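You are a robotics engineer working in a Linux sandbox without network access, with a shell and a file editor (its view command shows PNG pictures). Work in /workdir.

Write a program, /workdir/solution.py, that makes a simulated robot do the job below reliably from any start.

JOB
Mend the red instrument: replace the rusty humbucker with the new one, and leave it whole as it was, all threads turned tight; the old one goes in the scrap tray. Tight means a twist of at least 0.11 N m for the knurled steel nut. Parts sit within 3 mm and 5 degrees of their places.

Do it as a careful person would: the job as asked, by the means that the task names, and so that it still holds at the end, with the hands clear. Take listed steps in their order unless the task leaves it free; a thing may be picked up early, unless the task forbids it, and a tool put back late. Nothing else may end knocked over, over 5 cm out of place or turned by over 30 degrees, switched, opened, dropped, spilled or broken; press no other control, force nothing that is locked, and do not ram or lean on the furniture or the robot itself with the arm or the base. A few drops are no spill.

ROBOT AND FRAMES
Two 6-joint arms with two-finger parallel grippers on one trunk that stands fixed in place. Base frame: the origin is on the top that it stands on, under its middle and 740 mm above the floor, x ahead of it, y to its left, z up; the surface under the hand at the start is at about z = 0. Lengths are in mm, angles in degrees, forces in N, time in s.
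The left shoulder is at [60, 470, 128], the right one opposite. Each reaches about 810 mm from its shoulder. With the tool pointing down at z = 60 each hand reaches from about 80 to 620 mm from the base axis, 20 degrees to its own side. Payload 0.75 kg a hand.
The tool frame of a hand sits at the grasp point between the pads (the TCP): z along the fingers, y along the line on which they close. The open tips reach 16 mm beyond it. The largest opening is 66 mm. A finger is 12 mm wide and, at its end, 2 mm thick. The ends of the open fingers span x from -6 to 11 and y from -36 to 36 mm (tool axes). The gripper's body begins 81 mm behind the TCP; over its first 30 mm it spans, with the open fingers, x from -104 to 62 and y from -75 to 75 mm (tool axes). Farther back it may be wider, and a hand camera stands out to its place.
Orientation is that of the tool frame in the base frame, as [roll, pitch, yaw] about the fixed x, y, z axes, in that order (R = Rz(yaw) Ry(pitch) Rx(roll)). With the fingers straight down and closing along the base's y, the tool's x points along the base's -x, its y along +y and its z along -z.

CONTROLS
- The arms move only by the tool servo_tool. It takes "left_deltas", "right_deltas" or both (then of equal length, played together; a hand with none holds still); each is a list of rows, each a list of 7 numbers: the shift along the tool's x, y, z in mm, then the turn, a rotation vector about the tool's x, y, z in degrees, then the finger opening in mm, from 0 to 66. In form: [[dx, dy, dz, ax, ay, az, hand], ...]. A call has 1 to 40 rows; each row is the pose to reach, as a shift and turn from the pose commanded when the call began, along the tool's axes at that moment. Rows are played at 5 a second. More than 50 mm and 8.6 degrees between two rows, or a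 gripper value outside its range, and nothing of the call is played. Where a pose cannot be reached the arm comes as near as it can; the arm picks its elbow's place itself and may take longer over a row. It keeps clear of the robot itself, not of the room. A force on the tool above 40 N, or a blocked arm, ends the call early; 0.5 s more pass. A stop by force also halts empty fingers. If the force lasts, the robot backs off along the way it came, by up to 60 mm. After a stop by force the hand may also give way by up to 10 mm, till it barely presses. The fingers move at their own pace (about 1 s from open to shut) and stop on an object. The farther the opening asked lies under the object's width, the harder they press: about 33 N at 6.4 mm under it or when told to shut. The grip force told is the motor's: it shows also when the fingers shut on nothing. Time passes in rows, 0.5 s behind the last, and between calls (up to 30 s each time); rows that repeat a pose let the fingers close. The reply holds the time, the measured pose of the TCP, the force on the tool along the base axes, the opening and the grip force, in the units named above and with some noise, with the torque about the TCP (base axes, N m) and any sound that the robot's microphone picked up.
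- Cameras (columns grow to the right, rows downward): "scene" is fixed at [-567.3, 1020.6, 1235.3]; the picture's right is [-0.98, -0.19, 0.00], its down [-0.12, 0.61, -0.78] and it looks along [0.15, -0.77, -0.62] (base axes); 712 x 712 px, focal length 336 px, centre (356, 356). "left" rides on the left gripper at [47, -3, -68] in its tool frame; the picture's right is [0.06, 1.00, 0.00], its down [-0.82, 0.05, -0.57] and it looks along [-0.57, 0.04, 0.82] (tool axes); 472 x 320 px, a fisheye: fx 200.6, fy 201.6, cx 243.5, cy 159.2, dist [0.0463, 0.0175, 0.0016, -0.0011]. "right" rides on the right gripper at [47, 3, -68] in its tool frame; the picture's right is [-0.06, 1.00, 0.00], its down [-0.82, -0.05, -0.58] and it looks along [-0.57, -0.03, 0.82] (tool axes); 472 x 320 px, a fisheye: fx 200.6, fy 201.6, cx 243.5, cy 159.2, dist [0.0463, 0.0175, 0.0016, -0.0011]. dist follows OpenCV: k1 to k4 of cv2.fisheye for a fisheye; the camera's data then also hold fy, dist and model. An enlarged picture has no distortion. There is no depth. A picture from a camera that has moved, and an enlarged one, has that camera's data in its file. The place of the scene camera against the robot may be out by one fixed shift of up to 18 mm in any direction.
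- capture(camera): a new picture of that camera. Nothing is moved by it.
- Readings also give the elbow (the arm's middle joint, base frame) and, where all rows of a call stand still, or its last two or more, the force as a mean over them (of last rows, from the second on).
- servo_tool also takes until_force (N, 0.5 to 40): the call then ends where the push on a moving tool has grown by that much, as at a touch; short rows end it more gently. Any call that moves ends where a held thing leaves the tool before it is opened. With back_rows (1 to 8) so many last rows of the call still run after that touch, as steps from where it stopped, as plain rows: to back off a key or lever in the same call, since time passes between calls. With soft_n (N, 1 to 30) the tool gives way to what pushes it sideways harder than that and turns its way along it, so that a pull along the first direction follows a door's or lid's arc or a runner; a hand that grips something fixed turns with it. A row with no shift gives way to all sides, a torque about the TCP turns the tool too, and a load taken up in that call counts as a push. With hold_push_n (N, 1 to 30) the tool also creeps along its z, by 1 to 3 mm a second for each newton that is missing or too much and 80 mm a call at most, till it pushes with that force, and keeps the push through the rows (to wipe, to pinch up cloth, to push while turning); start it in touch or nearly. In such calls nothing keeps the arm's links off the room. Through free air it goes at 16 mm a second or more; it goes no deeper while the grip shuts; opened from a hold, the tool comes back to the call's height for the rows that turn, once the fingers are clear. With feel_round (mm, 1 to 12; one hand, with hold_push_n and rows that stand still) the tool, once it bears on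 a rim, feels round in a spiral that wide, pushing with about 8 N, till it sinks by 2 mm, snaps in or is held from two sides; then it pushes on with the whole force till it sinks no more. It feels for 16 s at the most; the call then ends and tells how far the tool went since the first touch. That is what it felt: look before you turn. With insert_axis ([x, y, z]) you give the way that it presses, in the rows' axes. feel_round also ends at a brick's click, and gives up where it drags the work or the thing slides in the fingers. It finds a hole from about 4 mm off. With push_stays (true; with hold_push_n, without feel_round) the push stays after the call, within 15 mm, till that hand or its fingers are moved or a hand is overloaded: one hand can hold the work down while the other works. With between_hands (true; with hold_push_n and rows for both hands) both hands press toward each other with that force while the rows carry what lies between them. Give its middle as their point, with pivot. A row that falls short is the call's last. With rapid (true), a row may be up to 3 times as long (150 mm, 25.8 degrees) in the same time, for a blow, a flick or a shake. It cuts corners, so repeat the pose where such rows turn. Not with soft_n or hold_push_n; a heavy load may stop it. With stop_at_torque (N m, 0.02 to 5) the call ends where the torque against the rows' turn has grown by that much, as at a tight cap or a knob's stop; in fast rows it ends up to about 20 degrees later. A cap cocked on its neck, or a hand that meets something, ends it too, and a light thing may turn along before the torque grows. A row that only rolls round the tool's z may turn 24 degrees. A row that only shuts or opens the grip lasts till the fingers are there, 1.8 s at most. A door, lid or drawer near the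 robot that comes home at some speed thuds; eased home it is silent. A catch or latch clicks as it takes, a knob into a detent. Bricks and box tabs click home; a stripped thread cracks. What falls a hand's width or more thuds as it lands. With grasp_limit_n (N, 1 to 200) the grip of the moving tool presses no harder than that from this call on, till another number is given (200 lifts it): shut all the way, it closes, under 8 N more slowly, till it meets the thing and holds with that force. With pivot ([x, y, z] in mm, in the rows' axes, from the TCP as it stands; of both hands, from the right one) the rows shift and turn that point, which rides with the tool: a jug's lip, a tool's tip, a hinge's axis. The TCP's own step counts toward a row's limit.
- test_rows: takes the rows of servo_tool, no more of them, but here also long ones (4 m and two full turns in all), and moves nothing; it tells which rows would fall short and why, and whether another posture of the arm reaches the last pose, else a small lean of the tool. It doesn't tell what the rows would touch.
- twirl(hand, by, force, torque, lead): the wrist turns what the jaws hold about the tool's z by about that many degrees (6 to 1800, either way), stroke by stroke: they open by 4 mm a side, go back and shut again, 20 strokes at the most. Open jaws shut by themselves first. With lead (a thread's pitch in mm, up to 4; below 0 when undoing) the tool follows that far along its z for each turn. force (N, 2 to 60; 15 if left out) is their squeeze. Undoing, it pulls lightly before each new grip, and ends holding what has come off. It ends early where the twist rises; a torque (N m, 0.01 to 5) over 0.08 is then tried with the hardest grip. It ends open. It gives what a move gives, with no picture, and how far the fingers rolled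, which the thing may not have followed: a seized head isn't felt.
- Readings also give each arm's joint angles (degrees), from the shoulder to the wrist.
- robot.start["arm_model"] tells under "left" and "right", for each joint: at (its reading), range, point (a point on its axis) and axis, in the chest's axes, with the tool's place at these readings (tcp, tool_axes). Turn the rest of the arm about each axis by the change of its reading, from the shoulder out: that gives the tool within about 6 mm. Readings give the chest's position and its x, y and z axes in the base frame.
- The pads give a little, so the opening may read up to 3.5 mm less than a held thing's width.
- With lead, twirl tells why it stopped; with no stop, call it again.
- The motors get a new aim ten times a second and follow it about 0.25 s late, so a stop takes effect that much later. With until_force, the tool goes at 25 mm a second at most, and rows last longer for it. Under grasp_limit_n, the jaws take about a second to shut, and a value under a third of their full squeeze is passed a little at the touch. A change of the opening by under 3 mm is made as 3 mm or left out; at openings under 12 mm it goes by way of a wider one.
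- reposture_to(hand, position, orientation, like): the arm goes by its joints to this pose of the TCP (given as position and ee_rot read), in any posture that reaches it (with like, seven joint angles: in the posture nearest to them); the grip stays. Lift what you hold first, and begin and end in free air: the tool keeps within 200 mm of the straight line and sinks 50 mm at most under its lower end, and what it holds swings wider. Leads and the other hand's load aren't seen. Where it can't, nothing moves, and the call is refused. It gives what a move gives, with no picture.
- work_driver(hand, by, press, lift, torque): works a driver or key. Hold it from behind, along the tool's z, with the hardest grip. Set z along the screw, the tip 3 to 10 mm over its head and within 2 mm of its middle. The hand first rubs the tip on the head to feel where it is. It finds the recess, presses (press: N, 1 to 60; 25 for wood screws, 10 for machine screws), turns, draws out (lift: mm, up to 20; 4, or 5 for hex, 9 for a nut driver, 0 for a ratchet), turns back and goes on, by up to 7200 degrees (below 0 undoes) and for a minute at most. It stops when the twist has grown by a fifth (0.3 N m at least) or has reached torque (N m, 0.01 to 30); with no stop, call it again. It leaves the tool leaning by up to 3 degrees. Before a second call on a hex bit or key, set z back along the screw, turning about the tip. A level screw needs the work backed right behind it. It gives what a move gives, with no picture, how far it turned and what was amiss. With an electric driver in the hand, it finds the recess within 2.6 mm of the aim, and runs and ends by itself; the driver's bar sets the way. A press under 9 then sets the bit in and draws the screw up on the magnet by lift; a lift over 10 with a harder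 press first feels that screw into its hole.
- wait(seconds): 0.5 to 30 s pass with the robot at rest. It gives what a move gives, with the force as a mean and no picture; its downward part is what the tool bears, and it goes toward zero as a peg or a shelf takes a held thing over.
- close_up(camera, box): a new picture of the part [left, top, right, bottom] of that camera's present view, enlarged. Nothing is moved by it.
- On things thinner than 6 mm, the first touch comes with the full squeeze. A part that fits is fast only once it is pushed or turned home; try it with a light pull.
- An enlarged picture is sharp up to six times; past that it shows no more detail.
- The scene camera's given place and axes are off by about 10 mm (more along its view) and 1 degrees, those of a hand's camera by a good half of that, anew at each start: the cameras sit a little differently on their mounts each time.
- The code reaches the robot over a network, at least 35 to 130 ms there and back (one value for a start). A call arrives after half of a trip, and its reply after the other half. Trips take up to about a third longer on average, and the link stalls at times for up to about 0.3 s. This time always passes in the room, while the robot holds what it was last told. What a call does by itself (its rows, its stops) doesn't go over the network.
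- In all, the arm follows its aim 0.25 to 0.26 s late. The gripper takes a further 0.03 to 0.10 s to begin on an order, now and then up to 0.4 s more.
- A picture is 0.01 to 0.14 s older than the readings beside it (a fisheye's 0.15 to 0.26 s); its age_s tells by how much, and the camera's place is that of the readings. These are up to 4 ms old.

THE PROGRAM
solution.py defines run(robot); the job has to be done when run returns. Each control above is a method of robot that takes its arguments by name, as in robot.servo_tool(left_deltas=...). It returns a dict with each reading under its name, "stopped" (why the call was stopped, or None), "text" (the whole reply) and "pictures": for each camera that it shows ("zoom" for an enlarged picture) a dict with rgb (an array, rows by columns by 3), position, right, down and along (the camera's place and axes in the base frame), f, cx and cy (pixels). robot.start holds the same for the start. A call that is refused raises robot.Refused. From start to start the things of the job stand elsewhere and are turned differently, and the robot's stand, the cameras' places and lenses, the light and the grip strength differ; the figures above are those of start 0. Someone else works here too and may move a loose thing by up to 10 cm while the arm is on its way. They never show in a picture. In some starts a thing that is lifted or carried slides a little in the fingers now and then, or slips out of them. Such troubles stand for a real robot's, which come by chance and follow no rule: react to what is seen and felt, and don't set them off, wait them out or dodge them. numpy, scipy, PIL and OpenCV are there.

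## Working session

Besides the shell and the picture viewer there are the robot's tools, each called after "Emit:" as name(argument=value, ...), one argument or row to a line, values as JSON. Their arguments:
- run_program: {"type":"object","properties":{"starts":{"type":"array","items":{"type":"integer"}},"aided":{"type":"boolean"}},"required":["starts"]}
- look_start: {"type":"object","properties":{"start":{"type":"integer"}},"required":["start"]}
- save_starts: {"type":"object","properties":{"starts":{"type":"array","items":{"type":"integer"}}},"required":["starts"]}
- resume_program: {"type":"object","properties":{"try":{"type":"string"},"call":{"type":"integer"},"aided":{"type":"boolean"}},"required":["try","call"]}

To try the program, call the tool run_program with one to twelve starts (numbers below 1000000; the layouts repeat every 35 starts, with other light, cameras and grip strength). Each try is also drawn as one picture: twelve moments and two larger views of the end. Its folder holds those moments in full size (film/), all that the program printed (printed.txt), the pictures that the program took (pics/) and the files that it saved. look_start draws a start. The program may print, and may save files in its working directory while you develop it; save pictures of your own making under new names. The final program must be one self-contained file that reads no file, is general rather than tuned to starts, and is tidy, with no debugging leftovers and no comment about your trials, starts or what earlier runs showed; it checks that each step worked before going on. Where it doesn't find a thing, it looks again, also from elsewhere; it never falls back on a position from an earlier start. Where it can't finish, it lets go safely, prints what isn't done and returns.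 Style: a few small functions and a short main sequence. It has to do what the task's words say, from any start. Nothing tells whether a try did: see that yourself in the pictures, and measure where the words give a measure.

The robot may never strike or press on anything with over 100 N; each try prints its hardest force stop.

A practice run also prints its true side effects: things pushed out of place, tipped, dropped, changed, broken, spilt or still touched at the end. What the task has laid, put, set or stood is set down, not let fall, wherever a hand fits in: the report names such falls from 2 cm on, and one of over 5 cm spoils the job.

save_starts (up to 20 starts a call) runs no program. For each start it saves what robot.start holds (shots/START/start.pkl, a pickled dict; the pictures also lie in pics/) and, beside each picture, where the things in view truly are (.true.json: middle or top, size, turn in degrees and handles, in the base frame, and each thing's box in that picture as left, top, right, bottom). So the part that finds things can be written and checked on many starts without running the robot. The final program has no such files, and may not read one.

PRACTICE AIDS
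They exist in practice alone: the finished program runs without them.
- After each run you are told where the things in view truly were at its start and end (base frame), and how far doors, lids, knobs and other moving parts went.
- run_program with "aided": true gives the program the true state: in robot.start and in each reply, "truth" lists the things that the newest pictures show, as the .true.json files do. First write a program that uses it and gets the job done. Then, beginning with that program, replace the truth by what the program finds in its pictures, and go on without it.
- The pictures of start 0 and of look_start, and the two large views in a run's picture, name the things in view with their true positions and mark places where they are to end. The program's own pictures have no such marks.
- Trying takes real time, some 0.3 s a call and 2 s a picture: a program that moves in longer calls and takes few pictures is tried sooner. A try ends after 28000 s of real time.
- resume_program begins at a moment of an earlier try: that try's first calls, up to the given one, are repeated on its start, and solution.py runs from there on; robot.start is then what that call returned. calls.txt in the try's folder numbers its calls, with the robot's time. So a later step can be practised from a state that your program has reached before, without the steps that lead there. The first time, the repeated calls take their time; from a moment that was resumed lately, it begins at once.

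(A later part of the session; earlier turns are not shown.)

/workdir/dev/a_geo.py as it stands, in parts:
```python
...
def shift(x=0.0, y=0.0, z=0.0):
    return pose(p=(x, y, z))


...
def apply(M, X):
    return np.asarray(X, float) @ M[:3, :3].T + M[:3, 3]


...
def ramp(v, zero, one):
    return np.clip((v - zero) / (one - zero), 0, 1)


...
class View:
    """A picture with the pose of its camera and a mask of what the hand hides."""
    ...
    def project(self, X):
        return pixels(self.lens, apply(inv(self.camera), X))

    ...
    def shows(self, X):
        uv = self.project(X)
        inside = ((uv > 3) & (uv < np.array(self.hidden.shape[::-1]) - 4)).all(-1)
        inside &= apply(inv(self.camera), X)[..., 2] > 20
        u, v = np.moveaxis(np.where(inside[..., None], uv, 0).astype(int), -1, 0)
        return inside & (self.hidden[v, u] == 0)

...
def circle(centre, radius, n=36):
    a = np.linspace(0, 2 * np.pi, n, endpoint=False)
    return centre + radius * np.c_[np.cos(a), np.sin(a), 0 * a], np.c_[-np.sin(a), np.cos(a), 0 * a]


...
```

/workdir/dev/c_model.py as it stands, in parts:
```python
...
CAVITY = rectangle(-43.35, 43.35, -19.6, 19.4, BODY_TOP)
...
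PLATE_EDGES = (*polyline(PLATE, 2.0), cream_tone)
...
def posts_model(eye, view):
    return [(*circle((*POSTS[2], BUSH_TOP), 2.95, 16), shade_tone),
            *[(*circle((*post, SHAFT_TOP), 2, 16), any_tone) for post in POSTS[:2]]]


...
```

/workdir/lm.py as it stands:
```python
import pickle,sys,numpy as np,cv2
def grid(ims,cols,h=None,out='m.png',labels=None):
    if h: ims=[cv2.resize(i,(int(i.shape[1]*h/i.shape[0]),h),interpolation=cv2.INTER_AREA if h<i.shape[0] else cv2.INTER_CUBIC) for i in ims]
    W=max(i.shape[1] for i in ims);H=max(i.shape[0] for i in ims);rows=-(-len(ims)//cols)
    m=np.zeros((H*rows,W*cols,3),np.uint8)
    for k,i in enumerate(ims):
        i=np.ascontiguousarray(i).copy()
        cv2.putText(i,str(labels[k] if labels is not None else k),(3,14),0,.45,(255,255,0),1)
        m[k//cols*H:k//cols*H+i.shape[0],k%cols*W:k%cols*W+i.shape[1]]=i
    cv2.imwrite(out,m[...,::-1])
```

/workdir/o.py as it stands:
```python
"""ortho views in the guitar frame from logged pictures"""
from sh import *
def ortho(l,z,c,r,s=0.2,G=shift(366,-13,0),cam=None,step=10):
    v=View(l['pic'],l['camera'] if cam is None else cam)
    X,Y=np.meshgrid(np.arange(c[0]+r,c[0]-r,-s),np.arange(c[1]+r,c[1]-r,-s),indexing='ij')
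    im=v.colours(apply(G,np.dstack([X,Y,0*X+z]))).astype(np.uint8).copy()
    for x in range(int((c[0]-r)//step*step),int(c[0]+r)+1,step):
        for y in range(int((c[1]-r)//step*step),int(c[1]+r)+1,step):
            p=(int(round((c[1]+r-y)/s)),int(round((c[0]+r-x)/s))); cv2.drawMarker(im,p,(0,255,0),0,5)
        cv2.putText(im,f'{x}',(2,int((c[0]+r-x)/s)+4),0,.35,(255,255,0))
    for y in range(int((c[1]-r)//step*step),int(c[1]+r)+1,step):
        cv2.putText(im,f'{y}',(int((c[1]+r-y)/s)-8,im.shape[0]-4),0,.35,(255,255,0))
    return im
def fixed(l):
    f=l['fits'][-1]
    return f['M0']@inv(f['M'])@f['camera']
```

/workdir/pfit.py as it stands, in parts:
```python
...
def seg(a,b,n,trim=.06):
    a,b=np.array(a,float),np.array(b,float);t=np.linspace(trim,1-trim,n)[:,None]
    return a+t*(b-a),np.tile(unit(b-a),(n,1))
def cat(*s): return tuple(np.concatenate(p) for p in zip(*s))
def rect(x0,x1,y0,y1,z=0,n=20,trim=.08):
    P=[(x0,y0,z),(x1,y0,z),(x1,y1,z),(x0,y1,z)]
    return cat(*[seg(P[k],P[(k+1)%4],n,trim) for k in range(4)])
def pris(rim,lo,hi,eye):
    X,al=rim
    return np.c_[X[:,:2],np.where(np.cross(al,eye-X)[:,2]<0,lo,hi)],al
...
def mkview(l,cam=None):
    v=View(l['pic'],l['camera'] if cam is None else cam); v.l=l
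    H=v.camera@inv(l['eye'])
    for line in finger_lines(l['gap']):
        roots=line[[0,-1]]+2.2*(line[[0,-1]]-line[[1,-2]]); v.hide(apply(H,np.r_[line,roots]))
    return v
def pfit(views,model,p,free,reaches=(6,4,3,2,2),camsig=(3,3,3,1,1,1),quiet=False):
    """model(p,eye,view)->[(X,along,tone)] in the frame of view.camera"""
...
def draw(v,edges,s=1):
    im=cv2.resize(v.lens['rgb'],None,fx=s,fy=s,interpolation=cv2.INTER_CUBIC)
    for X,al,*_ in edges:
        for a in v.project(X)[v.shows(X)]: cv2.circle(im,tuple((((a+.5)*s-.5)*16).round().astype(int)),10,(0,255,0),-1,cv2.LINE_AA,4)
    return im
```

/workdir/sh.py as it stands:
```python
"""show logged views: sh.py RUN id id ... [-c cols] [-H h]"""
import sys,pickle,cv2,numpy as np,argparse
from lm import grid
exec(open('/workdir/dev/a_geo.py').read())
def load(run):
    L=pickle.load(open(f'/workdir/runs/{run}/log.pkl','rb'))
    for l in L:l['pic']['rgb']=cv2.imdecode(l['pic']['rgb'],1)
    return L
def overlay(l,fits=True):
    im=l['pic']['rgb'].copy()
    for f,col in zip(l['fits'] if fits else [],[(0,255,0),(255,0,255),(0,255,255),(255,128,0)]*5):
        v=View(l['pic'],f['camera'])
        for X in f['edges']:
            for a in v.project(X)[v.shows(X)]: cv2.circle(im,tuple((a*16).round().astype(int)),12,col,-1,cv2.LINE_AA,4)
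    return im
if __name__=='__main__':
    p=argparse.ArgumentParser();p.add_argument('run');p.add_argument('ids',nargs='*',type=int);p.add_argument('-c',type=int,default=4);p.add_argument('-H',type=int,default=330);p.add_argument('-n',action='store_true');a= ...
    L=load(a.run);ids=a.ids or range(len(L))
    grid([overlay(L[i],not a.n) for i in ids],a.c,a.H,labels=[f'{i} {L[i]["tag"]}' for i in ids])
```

View /workdir/m.png

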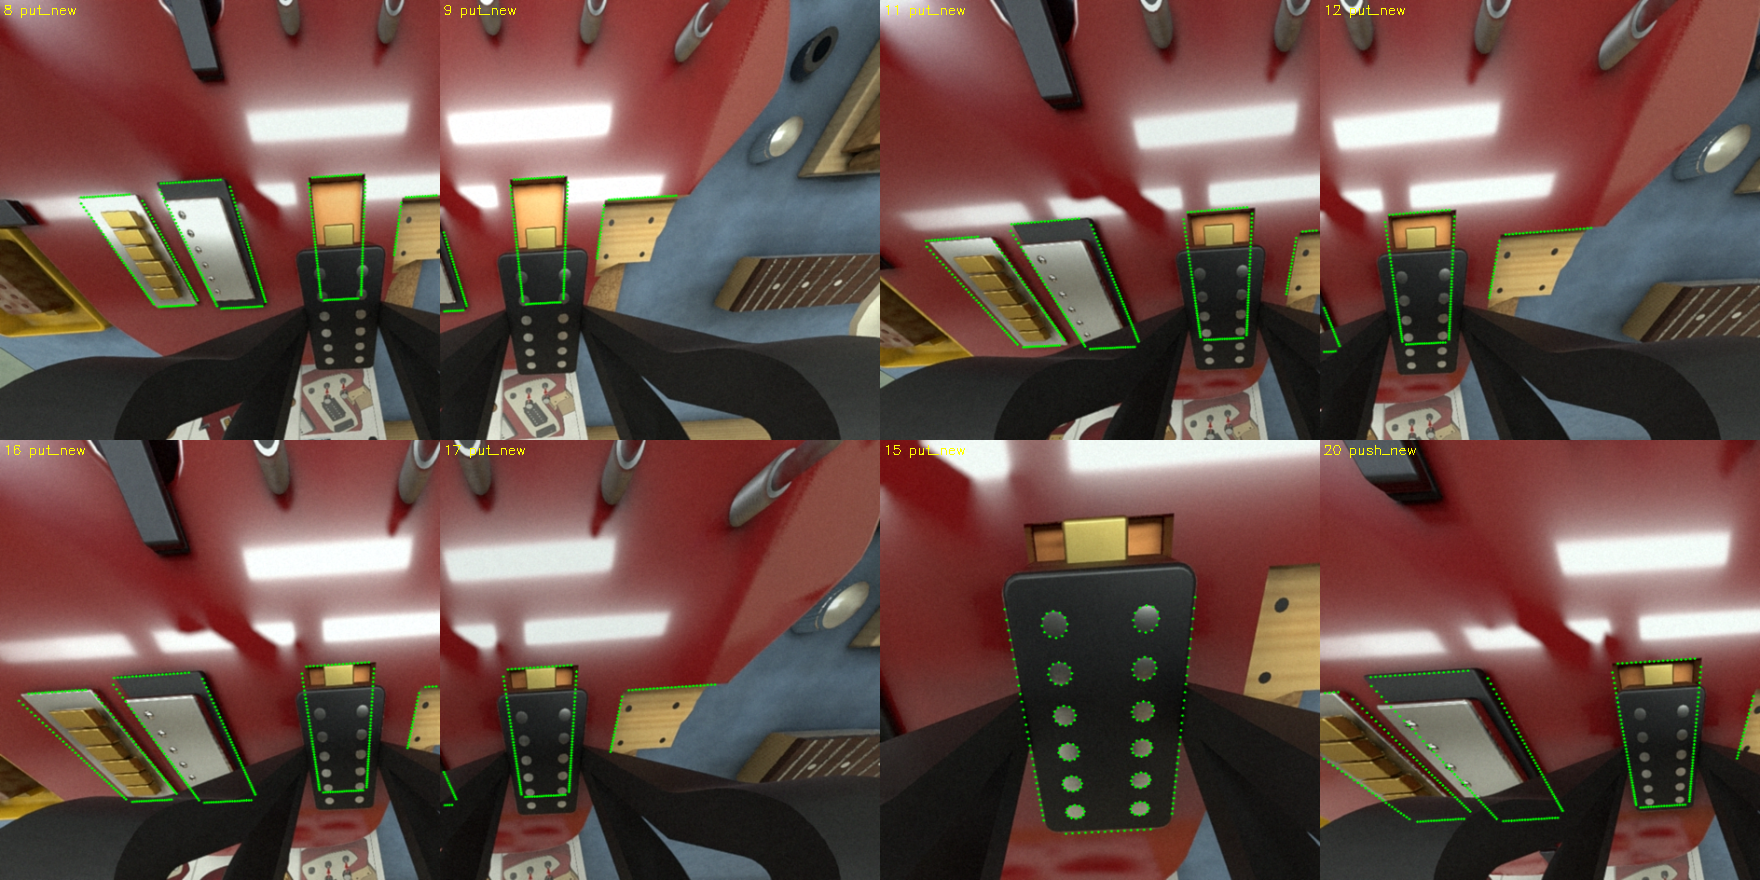

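```bash
cd /workdir && rm -f m.png && python3 - <<'E'
from sh import *
ims=[];lab=[]
for run,ids in (('032_start3',(8,11,16,22)),):
    L=load(run)
    for i in ids:
        l=L[i]; v=View(l['pic'],l['camera'])
        f=l['fits'][-1]
        big=cv2.resize(l['pic']['rgb'],None,fx=3,fy=3,interpolation=cv2.INTER_CUBIC)
        hid=np.unpackbits(f['hidden']).reshape(472,472); v.hidden=hid
        for X in f['edges']:
            for a in v.project(X)[v.shows(X)]: cv2.circle(big,tuple(((a*3+1)*16).round().astype(int)),20,(0,255,0),-1,cv2.LINE_AA,4)
        c=v.project(apply(f['M'],[(0,-110,50)]))[0]*3
        x0=int(np.clip(c[0]-450,0,1416-900));y0=int(np.clip(c[1]-300,0,1416-560))
        ims.append(big[y0:y0+560,x0:x0+900]);lab.append(i)
grid(ims,2,labels=lab)
E
```

```text
(no output)
```

View /workdir/m.png

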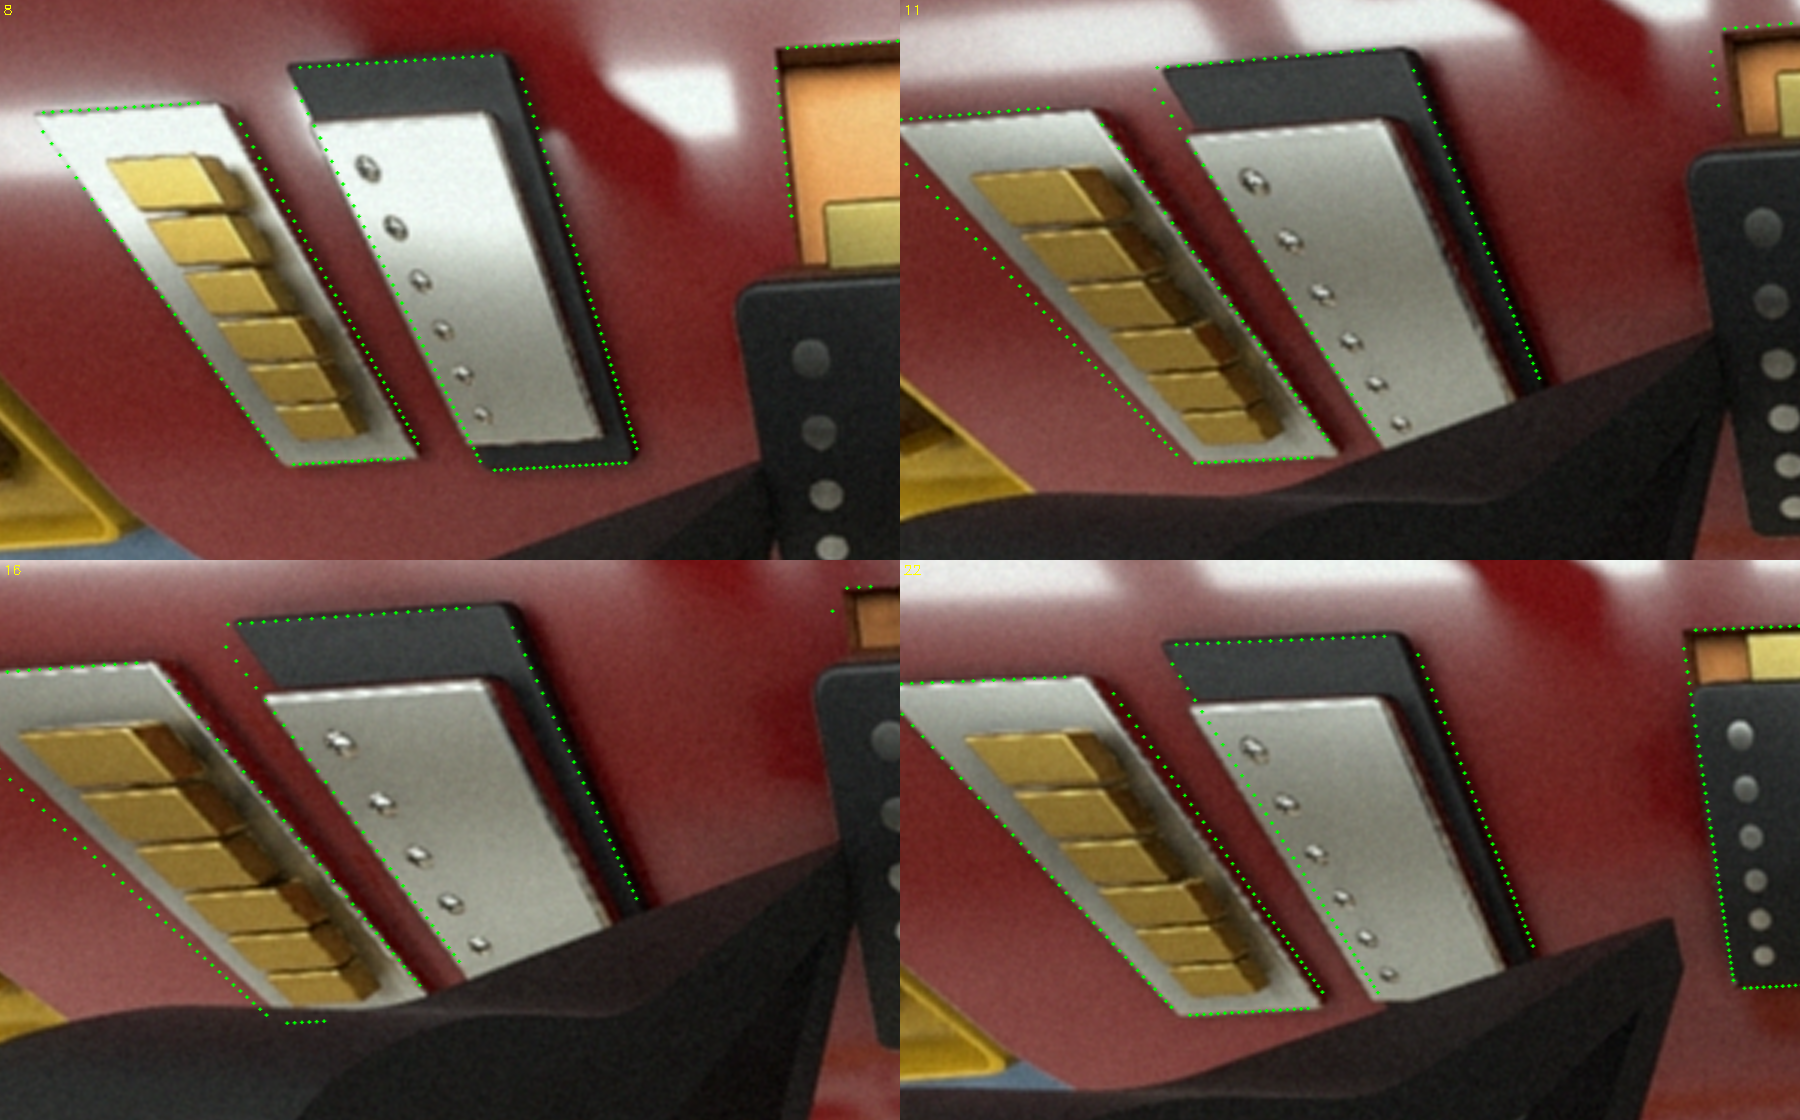

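```bash
cd /workdir && cat pfit.py; cat p2.py; cat p7.py
```

```text
"""offline: fit model parameters and camera poses to logged pictures"""
from o import *
exec(open('/workdir/dev/b_hand.py').read()); exec(open('/workdir/dev/c_model.py').read())
from scipy.optimize import least_squares
np.set_printoptions(precision=2, suppress=True, linewidth=200)
G0=shift(366,-13,0)
def seg(a,b,n,trim=.06):
    a,b=np.array(a,float),np.array(b,float);t=np.linspace(trim,1-trim,n)[:,None]
    return a+t*(b-a),np.tile(unit(b-a),(n,1))
def cat(*s): return tuple(np.concatenate(p) for p in zip(*s))
def rect(x0,x1,y0,y1,z=0,n=20,trim=.08):
    P=[(x0,y0,z),(x1,y0,z),(x1,y1,z),(x0,y1,z)]
    return cat(*[seg(P[k],P[(k+1)%4],n,trim) for k in range(4)])
def pris(rim,lo,hi,eye):
    X,al=rim
    return np.c_[X[:,:2],np.where(np.cross(al,eye-X)[:,2]<0,lo,hi)],al
def anyt(a,b): return np.ones(a.shape[:-1])
def mkview(l,cam=None):
    v=View(l['pic'],l['camera'] if cam is None else cam); v.l=l
    H=v.camera@inv(l['eye'])
    for line in finger_lines(l['gap']):
        roots=line[[0,-1]]+2.2*(line[[0,-1]]-line[[1,-2]]); v.hide(apply(H,np.r_[line,roots]))
    return v
def pfit(views,model,p,free,reaches=(6,4,3,2,2),camsig=(3,3,3,1,1,1),quiet=False):
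    """model(p,eye,view)->[(X,along,tone)] in the frame of view.camera"""
    p=dict(p)
    keys=[tuple(v.l['read'].ravel().round(3)) for v in views];ks=sorted(set(keys));gi=[ks.index(k) for k in keys];ng=len(ks)
    for reach in reaches:
        obs=[]
        for v in views:
            o=[]
            for X,al,tone in model(p,v.camera[:3,3],v):
                uv=v.project(X);nr=unit(v.project(X+.05*al)-uv)[:,::-1]*(-1,1)
                pl,w=colour_steps(v.rgb,uv.clip(-999,999),nr,reach,tone)
                k=np.argmax(w*np.exp(-.5*(pl/(reach*.6))**2),1);pl=pl[np.arange(len(k)),k];w=w[np.arange(len(k)),k]*v.shows(X)
                o.append((uv+nr*pl[:,None],nr,np.sqrt(w*(w>.2))))
            obs.append(cat(*o))
        eyes=[v.camera[:3,3].copy() for v in views]
        def res(q,cams):
            out=[]
            for v,c,e,(t,nr,w) in zip(views,cams,eyes,obs):
                X=np.concatenate([m[0] for m in model(q,e,v)])
                out.append(((pixels(v.lens,apply(inv(c),X))-t)*nr).sum(1)*w)
            return out
        for it in range(3):
            cams=[v.camera for v in views]; r0=res(p,cams); n=len(free); N=n+6*ng
            Jp=[[(a-b)/.01 for a,b in zip(res({**p,k:p[k]+.01},cams),r0)] for k in free]
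            Jc=[[(a-b)/.01 for a,b in zip(res(p,[moved(c,np.eye(6)[k]*.01) for c in cams]),r0)] for k in range(6)]
            H=np.diag(np.r_[[1e-2]*n,np.tile(1/np.square(camsig),ng)]);g=np.zeros(N)
            for i,r in enumerate(r0):
                J=np.array([a[i] for a in Jp]+[a[i] for a in Jc]).T;w=1/(1+(r/(reach/4))**2)**2
                ix=np.r_[np.arange(n),n+6*gi[i]+np.arange(6)].astype(int)
                H[np.ix_(ix,ix)]+=(J.T*w)@J;g[ix]+=(J.T*w)@r
            d=-np.linalg.solve(H,g)
            for k,x in zip(free,d):p[k]+=x
            for i,v in enumerate(views): v.camera=moved(v.camera,d[n+6*gi[i]:n+6*gi[i]+6])
    r0=res(p,[v.camera for v in views]);sd=np.sqrt(np.diag(inv(H)))[:n]*.5
    if not quiet:
        print('med',np.array([np.median(abs(r[o[2]>0])) for r,o in zip(r0,obs)]));print('n',[int((o[2]>0).sum()) for o in obs])
        print(' '.join(f'{k}={p[k]:.2f}({s:.2f})' for k,s in zip(free,sd)))
    return p
def draw(v,edges,s=1):
    im=cv2.resize(v.lens['rgb'],None,fx=s,fy=s,interpolation=cv2.INTER_CUBIC)
    for X,al,*_ in edges:
        for a in v.project(X)[v.shows(X)]: cv2.circle(im,tuple((((a+.5)*s-.5)*16).round().astype(int)),10,(0,255,0),-1,cv2.LINE_AA,4)
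    return im
from pfit import *
A=load('027_start3');B=load('026_start3');C=load('029_start3')
p,V=pickle.load(open('p1.pkl','rb'))
def rim(p,eye,k,z0,z1,tone): return (*pris(rect(p[k+'0'],p[k+'1'],p[k+'2'],p[k+'3']),z0,z1,eye),tone)
def cav_tone(a,b): return np.maximum(ramp(a[...,1]/a[...,0]-b[...,1]/b[...,0],.02,.1),ramp(b[...,0]-a[...,0],10,30))
def model(p,eye,v):
    E=[]
    if v.plate:
        E+=[PLATE_EDGES]
        X,al=rect(p['w0'],p['w1'],p['w2'],p['w3'],52,n=60,trim=.01);k=((abs(X[:,0])>33)&(abs(X[:,1])>17))|(X[:,0]<-35);k=v.__dict__.setdefault('k',k)
        E+=[(X[k],al[k],dark_tone)]
    elif v.plate is None:
        E+=[(*rect(p['v0'],p['v1'],p['v2'],p['v3'],50),cav_tone)]
    E+=[rim(p,eye,'r',50,p['rz'],on_red_tone),rim(p,eye,'b',50,p['bz'],on_red_tone)]
    E+=[(*cat(seg((p['n0'],100,50),(p['n0'],46,50),20),seg((-30,p['n1'],50),(10,p['n1'],50),15)),on_red_tone)]
    E+=[(*circle(np.array([p['px2'],p['py2'],p['bush']]),p['jr'],16),shade_tone)]
    for k in (0,1): E+=[(*circle(np.array([p[f'px{k}'],p[f'py{k}'],p['shaft']]),p['sr'],16),light_tone)]
    return E
p.update(v0=-43.5,v1=43.5,v2=-19.4,v3=20.2,w0=-36.3,w1=36.3,w2=-19.7,w3=20.5)
for i in range(14,26):
    l=C[i];v=mkview(l,inv(G0)@(fixed(l) if l['fits'] else l['camera']));v.plate=None;V.append(v)
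for v in V:
    if v.plate is not None: v.hide([(x,y,z) for x in (-34,34) for y in (-18,18) for z in (52,62)],1)
free=[k for k in p if k[0] in 'wvrbnpjs' and k not in('wx','wy')]
p=pfit(V,model,p,free,reaches=(8,6,4,3,2,2))
pickle.dump((p,V),open('p2.pkl','wb'))
grid([draw(V[i],model(p,V[i].camera[:3,3],V[i])) for i in (20,49,51,53,55,57)],3,400)
from p5 import *
p4,V4,_=pickle.load(open('p4.pkl','rb'))
def sides(c,r,z0,z1,eye,n=8):
    d=unit(np.array([c[0]-eye[0],c[1]-eye[1],0]));t=np.array([-d[1],d[0],0]);L=norm((eye-c)[:2]);k=min(r/L,.9)
    a=c+r*(t*np.sqrt(1-k*k)-d*k);b=c+r*(-t*np.sqrt(1-k*k)-d*k)
    return cat(seg(a+(0,0,z1),a+(0,0,z0),n),seg(b+(0,0,z0),b+(0,0,z1),n))
def model(p,eye,v):
    E=[]
    for k,post in enumerate(POSTS):
        c=np.array([*post,0.])
        E+=[(*arc(c+(0,0,52),p['hole'],eye,1,30),any_tone),(*sides(c,p['br'],53,60,eye),any_tone)]
        if k<2: E+=[(*circle(c+(0,0,73.2),2,16),any_tone),(*sides(c,p['sr'],66,71.5,eye),any_tone),(*arc(c+(0,0,61),p['flat'],eye,1,30),any_tone),(*arc(c+(0,0,p['sz']),p['sr'],eye,-1,30),any_tone)]
        else: E+=[(*circle(c+(0,0,61),2.95,16),shade_tone),(*circle(c+(0,0,61),p['flat'],24),any_tone)]
    return E
V=[V4[i] for i in (16,17,22,26,27,31,32)]
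for i,v in enumerate(V): v.l=dict(v.l,read=np.eye(4)*i)
p=dict(hole=5.3,br=4.7,sr=3,flat=4.1,sz=72)
p=pfit(V,model,p,list(p),reaches=(8,6,4,3,3),camsig=(.5,.5,.5,.05,.05,.05))
def crop(v):
    im=draw(v,model(p,v.camera[:3,3],v));return im[110:360,110:360]
grid([crop(v) for v in V[:5]+V[6:]],3,400)
```

```bash
cd /workdir && rm -f m.png && cat > p8.py <<'E'
from pfit import *
p,V=pickle.load(open('p2.pkl','rb'))
print({k:round(x,2) for k,x in p.items()})
def silver(a,b): return ramp(a[...,1]-b[...,1],10,40)*ramp(a[...,1]/(a[...,0]+1),.8,.9)
def model(p,eye,v):
    E=[]
    if v.plate: E+=[PLATE_EDGES]
    elif v.plate is None: E+=[(*rect(p['v0'],p['v1'],p['v2'],p['v3'],50),any_tone)]
    E+=[(*rect(p['b0'],p['b1'],p['b2'],p['b3'],p['bz']),silver),(*rect(p['c0'],p['c1'],p['c2'],p['c3'],p['cz']),silver)]
    E+=[(*cat(seg((p['n0'],100,50),(p['n0'],46,50),20),seg((-30,p['n1'],50),(10,p['n1'],50),15)),on_red_tone)]
    E+=[(*circle(np.array([p['px2'],p['py2'],p['bush']]),p['jr'],16),shade_tone)]
    for k in (0,1): E+=[(*circle(np.array([p[f'px{k}'],p[f'py{k}'],p['shaft']]),p['sr'],16),light_tone)]
    return E
p.update(c0=-35,c1=35,c2=-116,c3=-78,cz=59)
p=pfit(V,model,p,['c0','c1','c2','c3','cz','b0','b1','b2','b3','bz'],reaches=(12,8,6,4,3,2,2),camsig=(.1,.1,.1,.02,.02,.02))
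pickle.dump((p,V),open('p8.pkl','wb'))
grid([draw(V[i],model(p,V[i].camera[:3,3],V[i])) for i in (20,49,51,53,55,57)],3,400)
E
python3 p8.py
```

```text
{'t0': np.float64(59.89), 't1': np.float64(70.71), 'ty': np.float64(22.84), 'tz': np.float64(64.36), 'wx': np.float64(36.33), 'wy': np.float64(20.47), 'cx': np.float64(43.08), 'cy': np.float64(19.39), 'r0': np.float64(-44.48), 'r1': np.float64(43.57), 'r2': np.float64(-118.68), 'r3': np.float64(-73.22), 'rz': np.float64(53.6), 'c0': -35, 'c1': 35, 'c2': -114.5, 'c3': -76.5, 'cl': 53, 'cz': 57, 'b0': np.float64(-40.13), 'b1': np.float64(38.25), 'b2': np.float64(-175.83), 'b3': np.float64(-137.14), 'bz': np.float64(53.86), 'n0': np.float64(-30.58), 'n1': np.float64(46.82), 'px0': np.float64(-89.03), 'py0': np.float64(78.27), 'px1': np.float64(-96.09), 'py1': np.float64(28.47), 'px2': np.float64(-100.05), 'py2': np.float64(-19.4), 'bush': np.float64(60.91), 'shaft': np.float64(73.04), 'jr': np.float64(2.93), 'sr': np.float64(2.0), 'v0': np.float64(-43.81), 'v1': np.float64(42.33), 'v2': np.float64(-19.14), 'v3': np.float64(19.64), 'w0': np.float64(-36.52), 'w1': np.float64(35.26), 'w2': np.float64(-19.53), 'w3': np.float64(20.39)}
med [0.19 0.17 0.13 0.16 0.19 0.14 0.15 0.13 0.1  0.11 0.16 0.13 0.28 0.49 0.29 0.25 1.15 1.84 0.99 0.12 0.1  0.94 0.11 0.24 0.04 0.14 1.88 2.07 0.49 0.15 0.66 0.34 0.89 0.17 0.23 0.36 0.2  0.36 1.25
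 0.36 0.13 0.29 0.32 0.22 0.21 0.16 0.18 0.06 0.23 0.29 0.21 1.01 0.24 0.3  0.46 0.39 0.22 0.14 0.72 0.42]
n [375, 518, 221, 355, 331, 432, 374, 448, 403, 478, 224, 127, 23, 353, 86, 131, 16, 46, 238, 81, 61, 9, 18, 324, 41, 121, 3, 18, 363, 101, 112, 6, 32, 106, 203, 24, 31, 156, 2, 113, 190, 26, 147, 227, 35, 137, 214, 35, 283, 96, 225, 95, 274, 93, 203, 108, 149, 94, 127, 44]
c0=-34.30(0.02) c1=34.53(0.02) c2=-115.21(0.02) c3=-77.87(0.02) cz=59.61(0.03) b0=-40.22(0.02) b1=39.60(0.04) b2=-177.52(0.04) b3=-137.89(0.03) bz=52.10(0.07)
```

View /workdir/m.png

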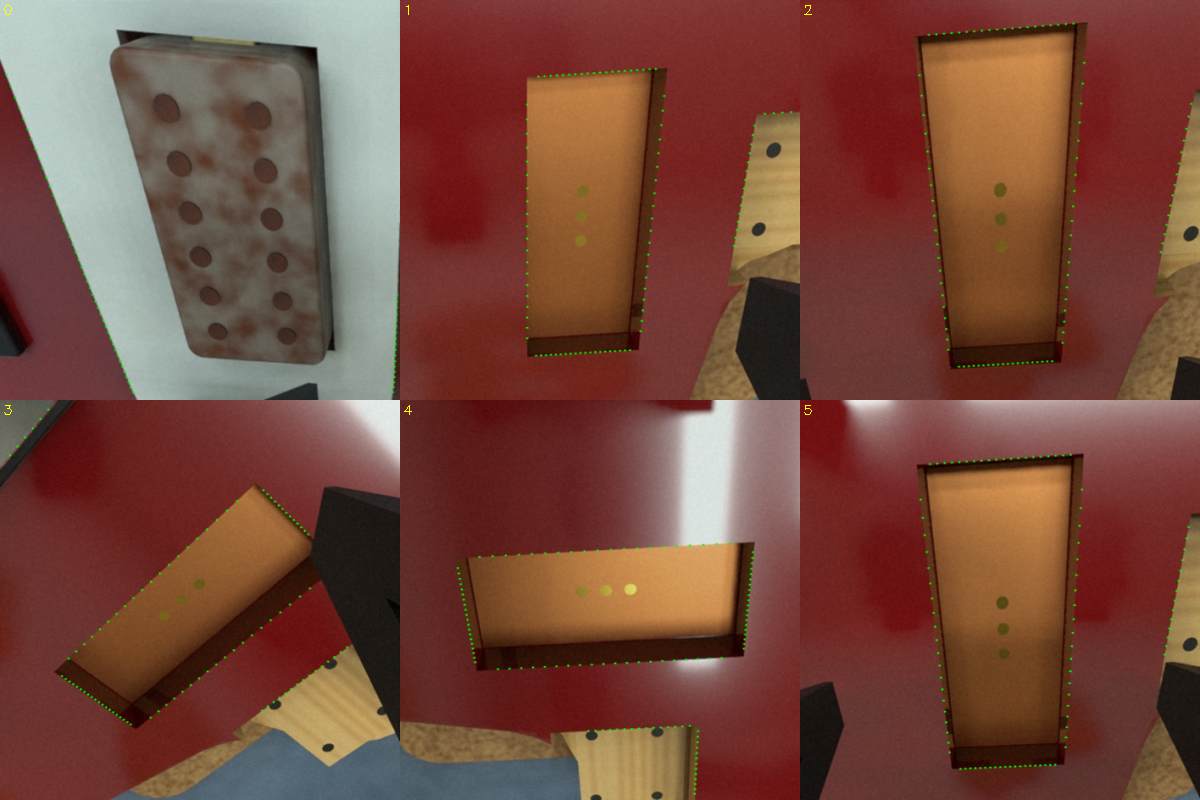

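```bash
cd /workdir && rm -f m.png && cat > p8.py <<'E'
from pfit import *
p,V=pickle.load(open('p2.pkl','rb'))
D=load('032_start3')
for i in (8,9,20,21,22,23):
    l=D[i];v=mkview(l,inv(shift(366,-13,0))@fixed(l));v.plate=None
    v.hidden|=np.unpackbits(l['fits'][-1]['hidden']).reshape(472,472);V.append(v)
def silver(a,b): return ramp(a[...,1]-b[...,1],10,40)*ramp(a[...,1]/(a[...,0]+1),.8,.9)
def model(p,eye,v):
    E=[]
    if v.plate: E+=[PLATE_EDGES]
    elif v.plate is None: E+=[(*CAVITY,any_tone)]
    E+=[(*pris(rect(p['b0'],p['b1'],p['b2'],p['b3']),p['bl'],p['bz'],eye),silver),(*pris(rect(p['c0'],p['c1'],p['c2'],p['c3']),p['cl'],p['cz'],eye),silver)]
    E+=[(*cat(seg((p['n0'],100,50),(p['n0'],46,50),20),seg((-30,p['n1'],50),(10,p['n1'],50),15)),on_red_tone)]
    return E+posts_model(eye,v)
p.update(c0=-34.5,c1=34.5,c2=-116,c3=-78.5,cz=59.6,cl=59.6,b0=-39.7,b1=39.4,b2=-177.5,b3=-138.5,bl=53.8)
p=pfit(V,model,p,['n0','n1'],reaches=(8,6,4),camsig=(1,1,1,.5,.5,.5),quiet=True)
p=pfit(V,model,p,['c0','c1','c2','c3','cz','cl','b0','b1','b2','b3','bz','bl','n0','n1'],reaches=(6,4,3,2,2,2),camsig=(1,1,1,.5,.5,.5))
pickle.dump((p,V),open('p8.pkl','wb'))
def crop(v):
    big=draw(v,model(p,v.camera[:3,3],v),3);c=v.project(np.array([(0,-125,55.)]))[0]*3
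    x0=int(np.clip(c[0]-300,0,1416-600));y0=int(np.clip(c[1]-230,0,1416-460));return big[y0:y0+460,x0:x0+600]
ok=[i for i,v in enumerate(V) if v.shows(np.array([(0,-160,55.),(0,-95,55.)])).all()];print(ok)
grid([crop(V[i]) for i in ok[::max(1,len(ok)//9)][:7]+ok[-2:]],3)
E
python3 p8.py
```

```text
med [0.14 0.16 0.15 0.11 0.11 0.11 0.18 0.14 0.11 0.1  0.13 0.09 0.29 0.43 0.13 0.28 0.15 0.48 0.78 0.11 0.09 0.79 0.11 0.26 0.13 0.35 0.99 1.03 0.43 0.14 0.33 0.19 0.39 0.16 0.12 0.7  1.44 0.27 0.16
 0.27 0.16 0.11 0.31 0.24 0.16 0.14 0.16 0.14 0.21 0.13 0.27 0.13 0.24 0.12 0.27 0.16 0.17 0.14 0.39 0.28 0.13 0.14 0.1  0.12 0.2  0.27]
n [384, 529, 222, 355, 341, 438, 385, 465, 424, 495, 224, 127, 23, 371, 85, 131, 16, 50, 236, 81, 61, 9, 18, 330, 40, 124, 10, 17, 373, 100, 108, 6, 32, 110, 208, 24, 30, 155, 16, 114, 190, 26, 147, 227, 35, 137, 214, 35, 327, 136, 264, 132, 309, 131, 254, 146, 187, 132, 170, 69, 226, 90, 96, 54, 316, 201]
c0=-34.07(0.02) c1=34.55(0.03) c2=-115.41(0.02) c3=-78.21(0.02) cz=60.84(0.05) cl=59.64(0.04) b0=-39.88(0.03) b1=39.58(0.05) b2=-177.54(0.05) b3=-138.16(0.03) bz=53.73(0.09) bl=52.76(0.08) n0=-30.10(0.02) n1=46.61(0.02)
[1, 3, 5, 7, 9, 28, 34, 37, 40, 43, 46, 48, 52, 60, 62, 64]
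```

View /workdir/m.png

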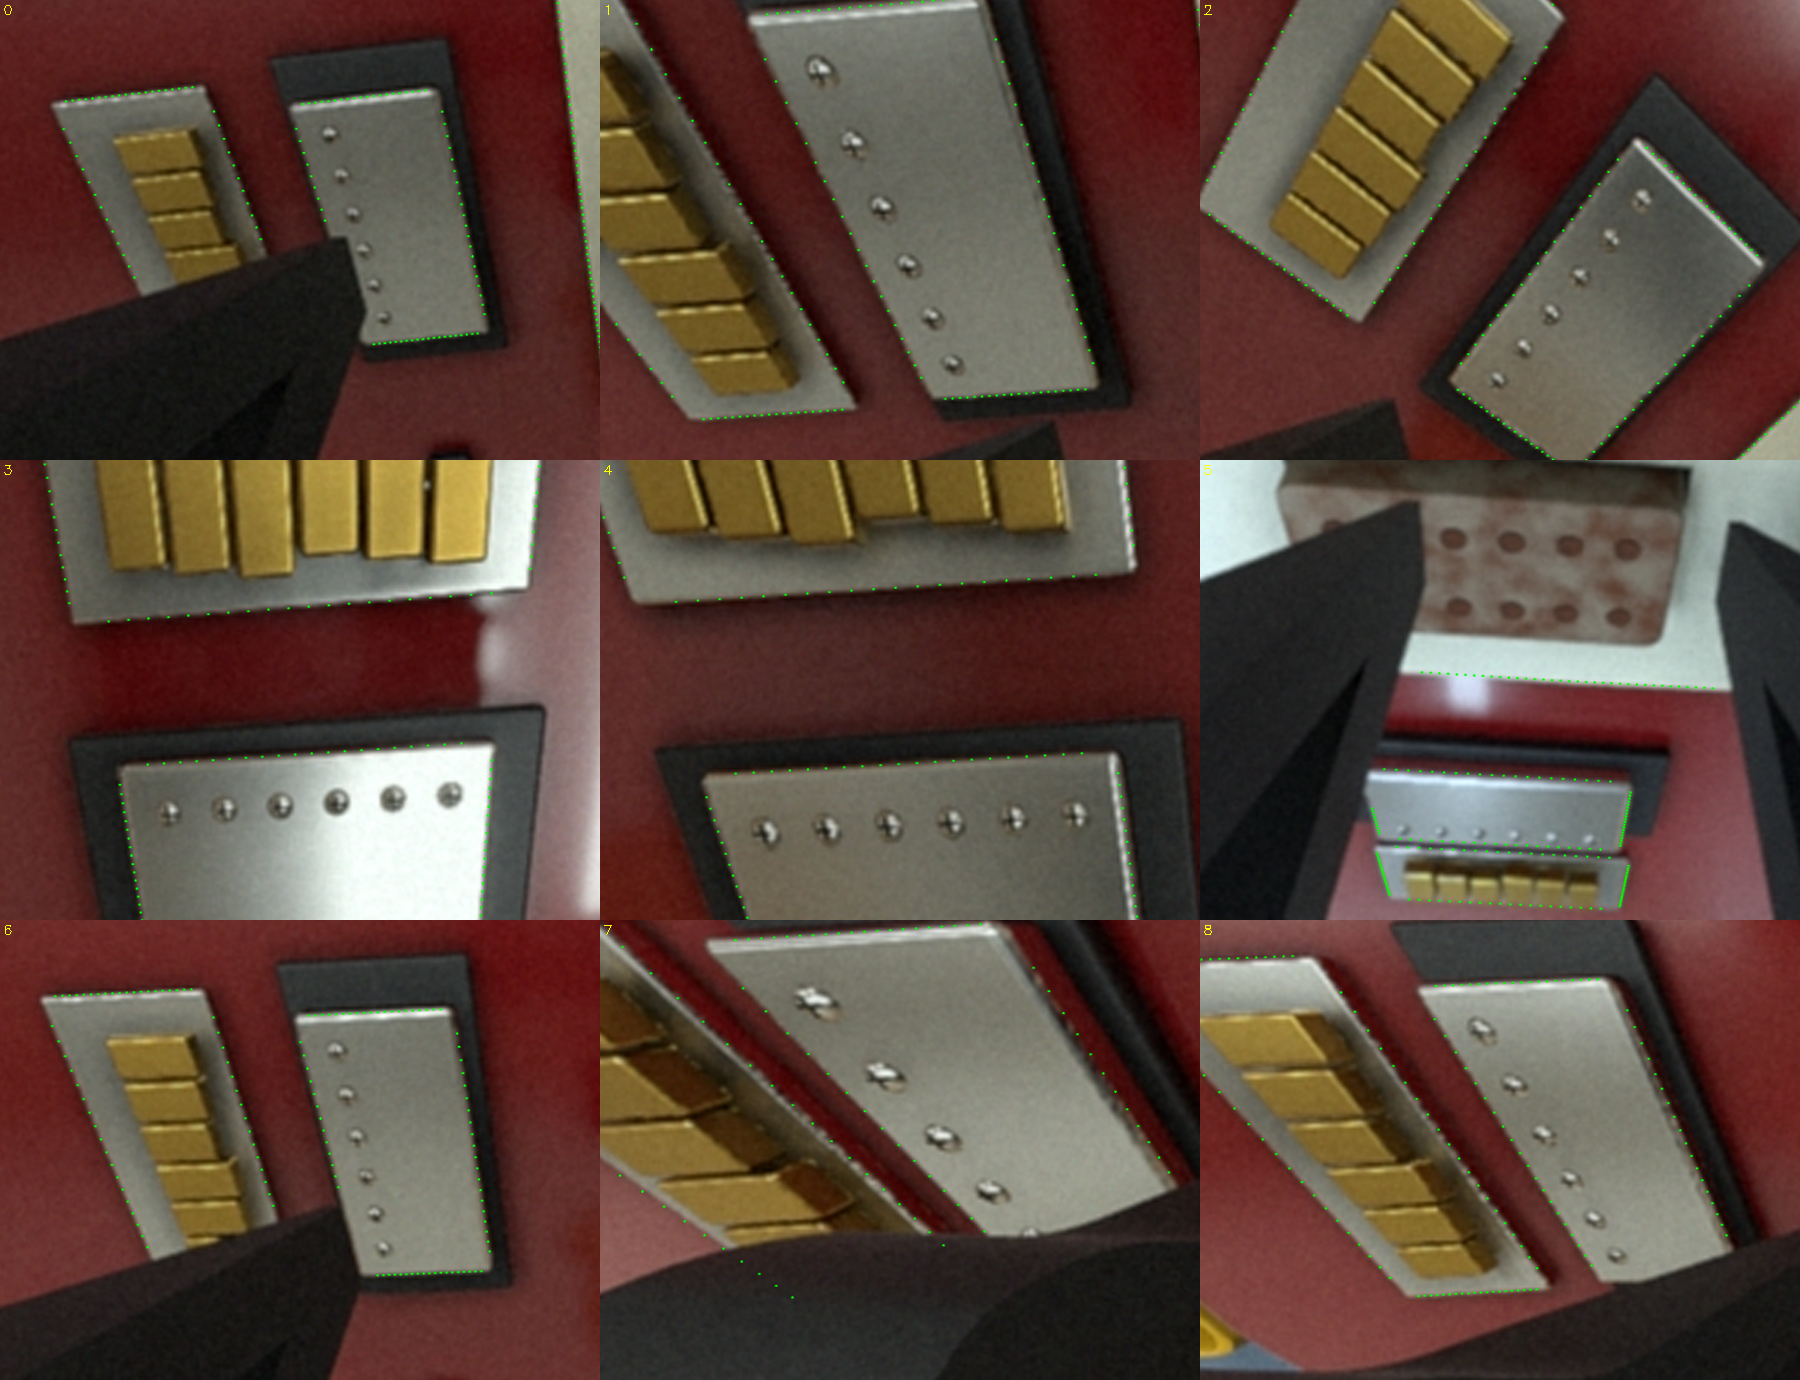

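```bash
cd /workdir && python3 - <<'E'
import pickle,numpy as np
np.set_printoptions(precision=2,suppress=True,linewidth=200)
M=pickle.load(open('runs/032_start3/moves.pkl','rb'))
pq=None
for m in M:
    if m['q'] is None or m['qa'] is None: print('none');continue
    print(m['by'][:6].ljust(6),m['read'][:3,3].round(0),'lag',m['qa']-m['q'],'dq',(m['q']-pq if pq is not None else 0*m['q'])[:3],m['text'][:20]);pq=m['q']
E
```

```text
move   [ 301. -253.  209.] lag [-0.01 -0.4   0.88  0.18 -1.84  0.19] dq [ 0. -0.  0.] 
limber [ 285. -256.  207.] lag [ 0.24 -1.22  0.02  0.2   0.2   0.47] dq [ 0.98 -1.34  1.82] 
limber [ 318. -253.  199.] lag [ 0.04 -0.28 -0.67 -0.2  -0.1   0.23] dq [-2.24  4.17 -2.99] 
limber [ 285. -256.  207.] lag [ 0.09 -1.18  0.01  0.33  0.17  0.11] dq [ 2.39 -4.22  3.  ] 
limber [ 318. -253.  198.] lag [ 0.04 -0.31 -0.89 -0.25 -0.09  0.03] dq [-2.39  4.25 -2.78] 
move   [ 218. -276.  107.] lag [ 0.13 -0.77  0.21  0.14 -0.44  0.23] dq [ 10.51 -12.3   30.55] 
move   [ 220. -279.   72.] lag [ 0.16  0.27 -0.02  0.02 -0.45  0.03] dq [0.04 4.96 2.98] 
move   [ 219. -277.   32.] lag [-0.18 -0.11  0.28  0.1  -0.49 -0.28] dq [0.77 5.65 3.64] 
grip   [ 218. -277.   32.] lag [-0.02 -0.45 -0.16 -0.01 -0.22 -0.04] dq [ 0.03  0.05 -0.01] 
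move   [ 218. -276.   54.] lag [-0.1  -1.21 -0.8  -0.05  0.12 -0.3 ] dq [-0.42 -3.5  -1.58] 
move   [ 180. -330.   53.] lag [-0.19 -1.25  0.23 -0.3   0.41 -0.2 ] dq [ -1.09 -13.83  12.58] 
move   [ 180. -332.   32.] lag [ 0.26  0.1  -0.07 -0.49  0.01  0.87] dq [-0.33  3.66  2.2 ] stopped in row 10 (r
grip   [ 179. -334.   33.] lag [-0.27 -0.13 -0.15  0.43 -0.65 -0.61] dq [ 0.3  -0.17 -0.  ] 
move   [ 178. -333.   68.] lag [-0.42 -0.13 -0.3   0.08 -0.92 -0.32] dq [ 0.39 -6.28 -3.74] 
move   [ 203. -333.   54.] lag [ 0.06  0.47 -0.25 -0.23 -1.11  0.23] dq [-5.19  6.55 -1.76] 
move   [ 201. -334.   34.] lag [-0.15  0.57  0.43  0.08 -1.15  0.28] dq [-0.23  3.29  2.12] 
move   [ 200. -335.   33.] lag [ 0.11 -0.    0.24 -0.19 -0.91  0.08] dq [-0.15 -0.04  0.33] 
move   [ 201. -334.   34.] lag [ 0.03  0.03 -0.48 -0.13 -1.01 -0.04] dq [ 0.   -0.07 -0.15] 
grip   [ 201. -334.   34.] lag [ 0.02 -0.05 -0.11 -0.06 -0.65 -0.03] dq [ 0.    0.01 -0.06] 
move   [ 201. -334.   56.] lag [ 0.3  -0.36 -0.44 -0.21 -0.84  0.59] dq [ 0.51 -3.94 -2.02] 
move   [ 200. -335.  139.] lag [ 0.01 -0.26 -0.27  0.14 -0.94 -0.  ] dq [  0.07  -9.08 -10.96] 
move   [389. -16. 126.] lag [ 0.19 -0.81  0.3   0.2  -0.81  0.25] dq [   7.66   79.56 -105.47] 
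limber [371. -15. 118.] lag [-0.05 -2.74  0.38  0.4  -0.11  0.38] dq [1.27 0.18 1.46] 
limber [405. -21. 100.] lag [-0.12 -0.37 -1.32 -0.01  0.09 -0.1 ] dq [-2.38  2.76 -1.99] 
limber [370. -17. 117.] lag [ 0.13 -2.26 -0.67  0.11  0.    0.23] dq [ 2.19 -3.23  3.03] 
limber [405. -21. 100.] lag [-0.04 -0.18 -1.64 -0.16  0.23 -0.25] dq [-2.27  3.04 -2.71] 
move   [398. -15. 132.] lag [ 0.06 -1.74 -0.59  0.07 -0.    0.1 ] dq [ 0.42  0.91 -7.88] 
move   [376. -15.  97.] lag [ 0.11 -2.37 -1.01 -0.28 -0.18  0.17] dq [ 2.12 -6.86 19.81] 
move   [369. -14.  88.] lag [ 0.04 -2.53  0.01 -0.03 -0.3   0.24] dq [ 0.77 -2.7   6.74] 
move   [368. -15.  89.] lag [ 0.01 -1.71 -1.11 -0.08  0.12  0.12] dq [-0.01 -0.07 -0.14] 
move   [368. -14.  87.] lag [-0.23 -2.67  0.26  0.12 -0.5  -0.1 ] dq [-0.01 -0.89  2.13] 
move   [369. -15.  87.] lag [-0.28 -1.67 -1.26  0.11  0.62  0.06] dq [-0.02 -0.11  0.16] 
move   [369. -15.  87.] lag [-0.21 -1.7  -1.22  0.23  0.48 -0.2 ] dq [-0.07  0.04 -0.14] 
move   [368. -15.  88.] lag [-0.07 -1.62 -0.79  0.13  0.43 -0.  ] dq [ 0.01 -0.08  0.07] 
move   [368. -16.  86.] lag [-0.05 -1.61 -1.04  0.27  0.55 -0.2 ] dq [-0.03 -0.    0.38] 
move   [369. -15.  90.] lag [-0.05 -1.54 -0.64  0.32 -0.04 -0.25] dq [ 0.01 -0.06 -0.75] 
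move   [368. -15.  85.] lag [-0.05 -1.46 -0.77  0.33  0.28 -0.33] dq [ 0.01 -0.07  1.13] 
move   [368. -15.  88.] lag [-0.04 -1.53 -0.94  0.06  0.06  0.03] dq [-0.01  0.07 -0.64] 
move   [368. -15.  78.] lag [-0.14 -0.51  0.95  0.15 -1.8  -0.1 ] dq [0.09 0.13 1.6 ] stopped in row 7 (ri
push_n [369. -14.  67.] lag [-0.06 -0.67 -0.89  0.04  0.88  0.23] dq [-0.09  0.16  1.84] the right tool went 
grip   [368.  -9.  64.] lag [-0.33 -1.8  -0.4  -0.08  0.66  0.33] dq [ 0.28  0.5  -0.41] 
move   [374.  -7. 116.] lag [ 0.27 -2.68 -1.01 -0.04  1.23  0.29] dq [ -0.34   0.35 -10.58] 
```

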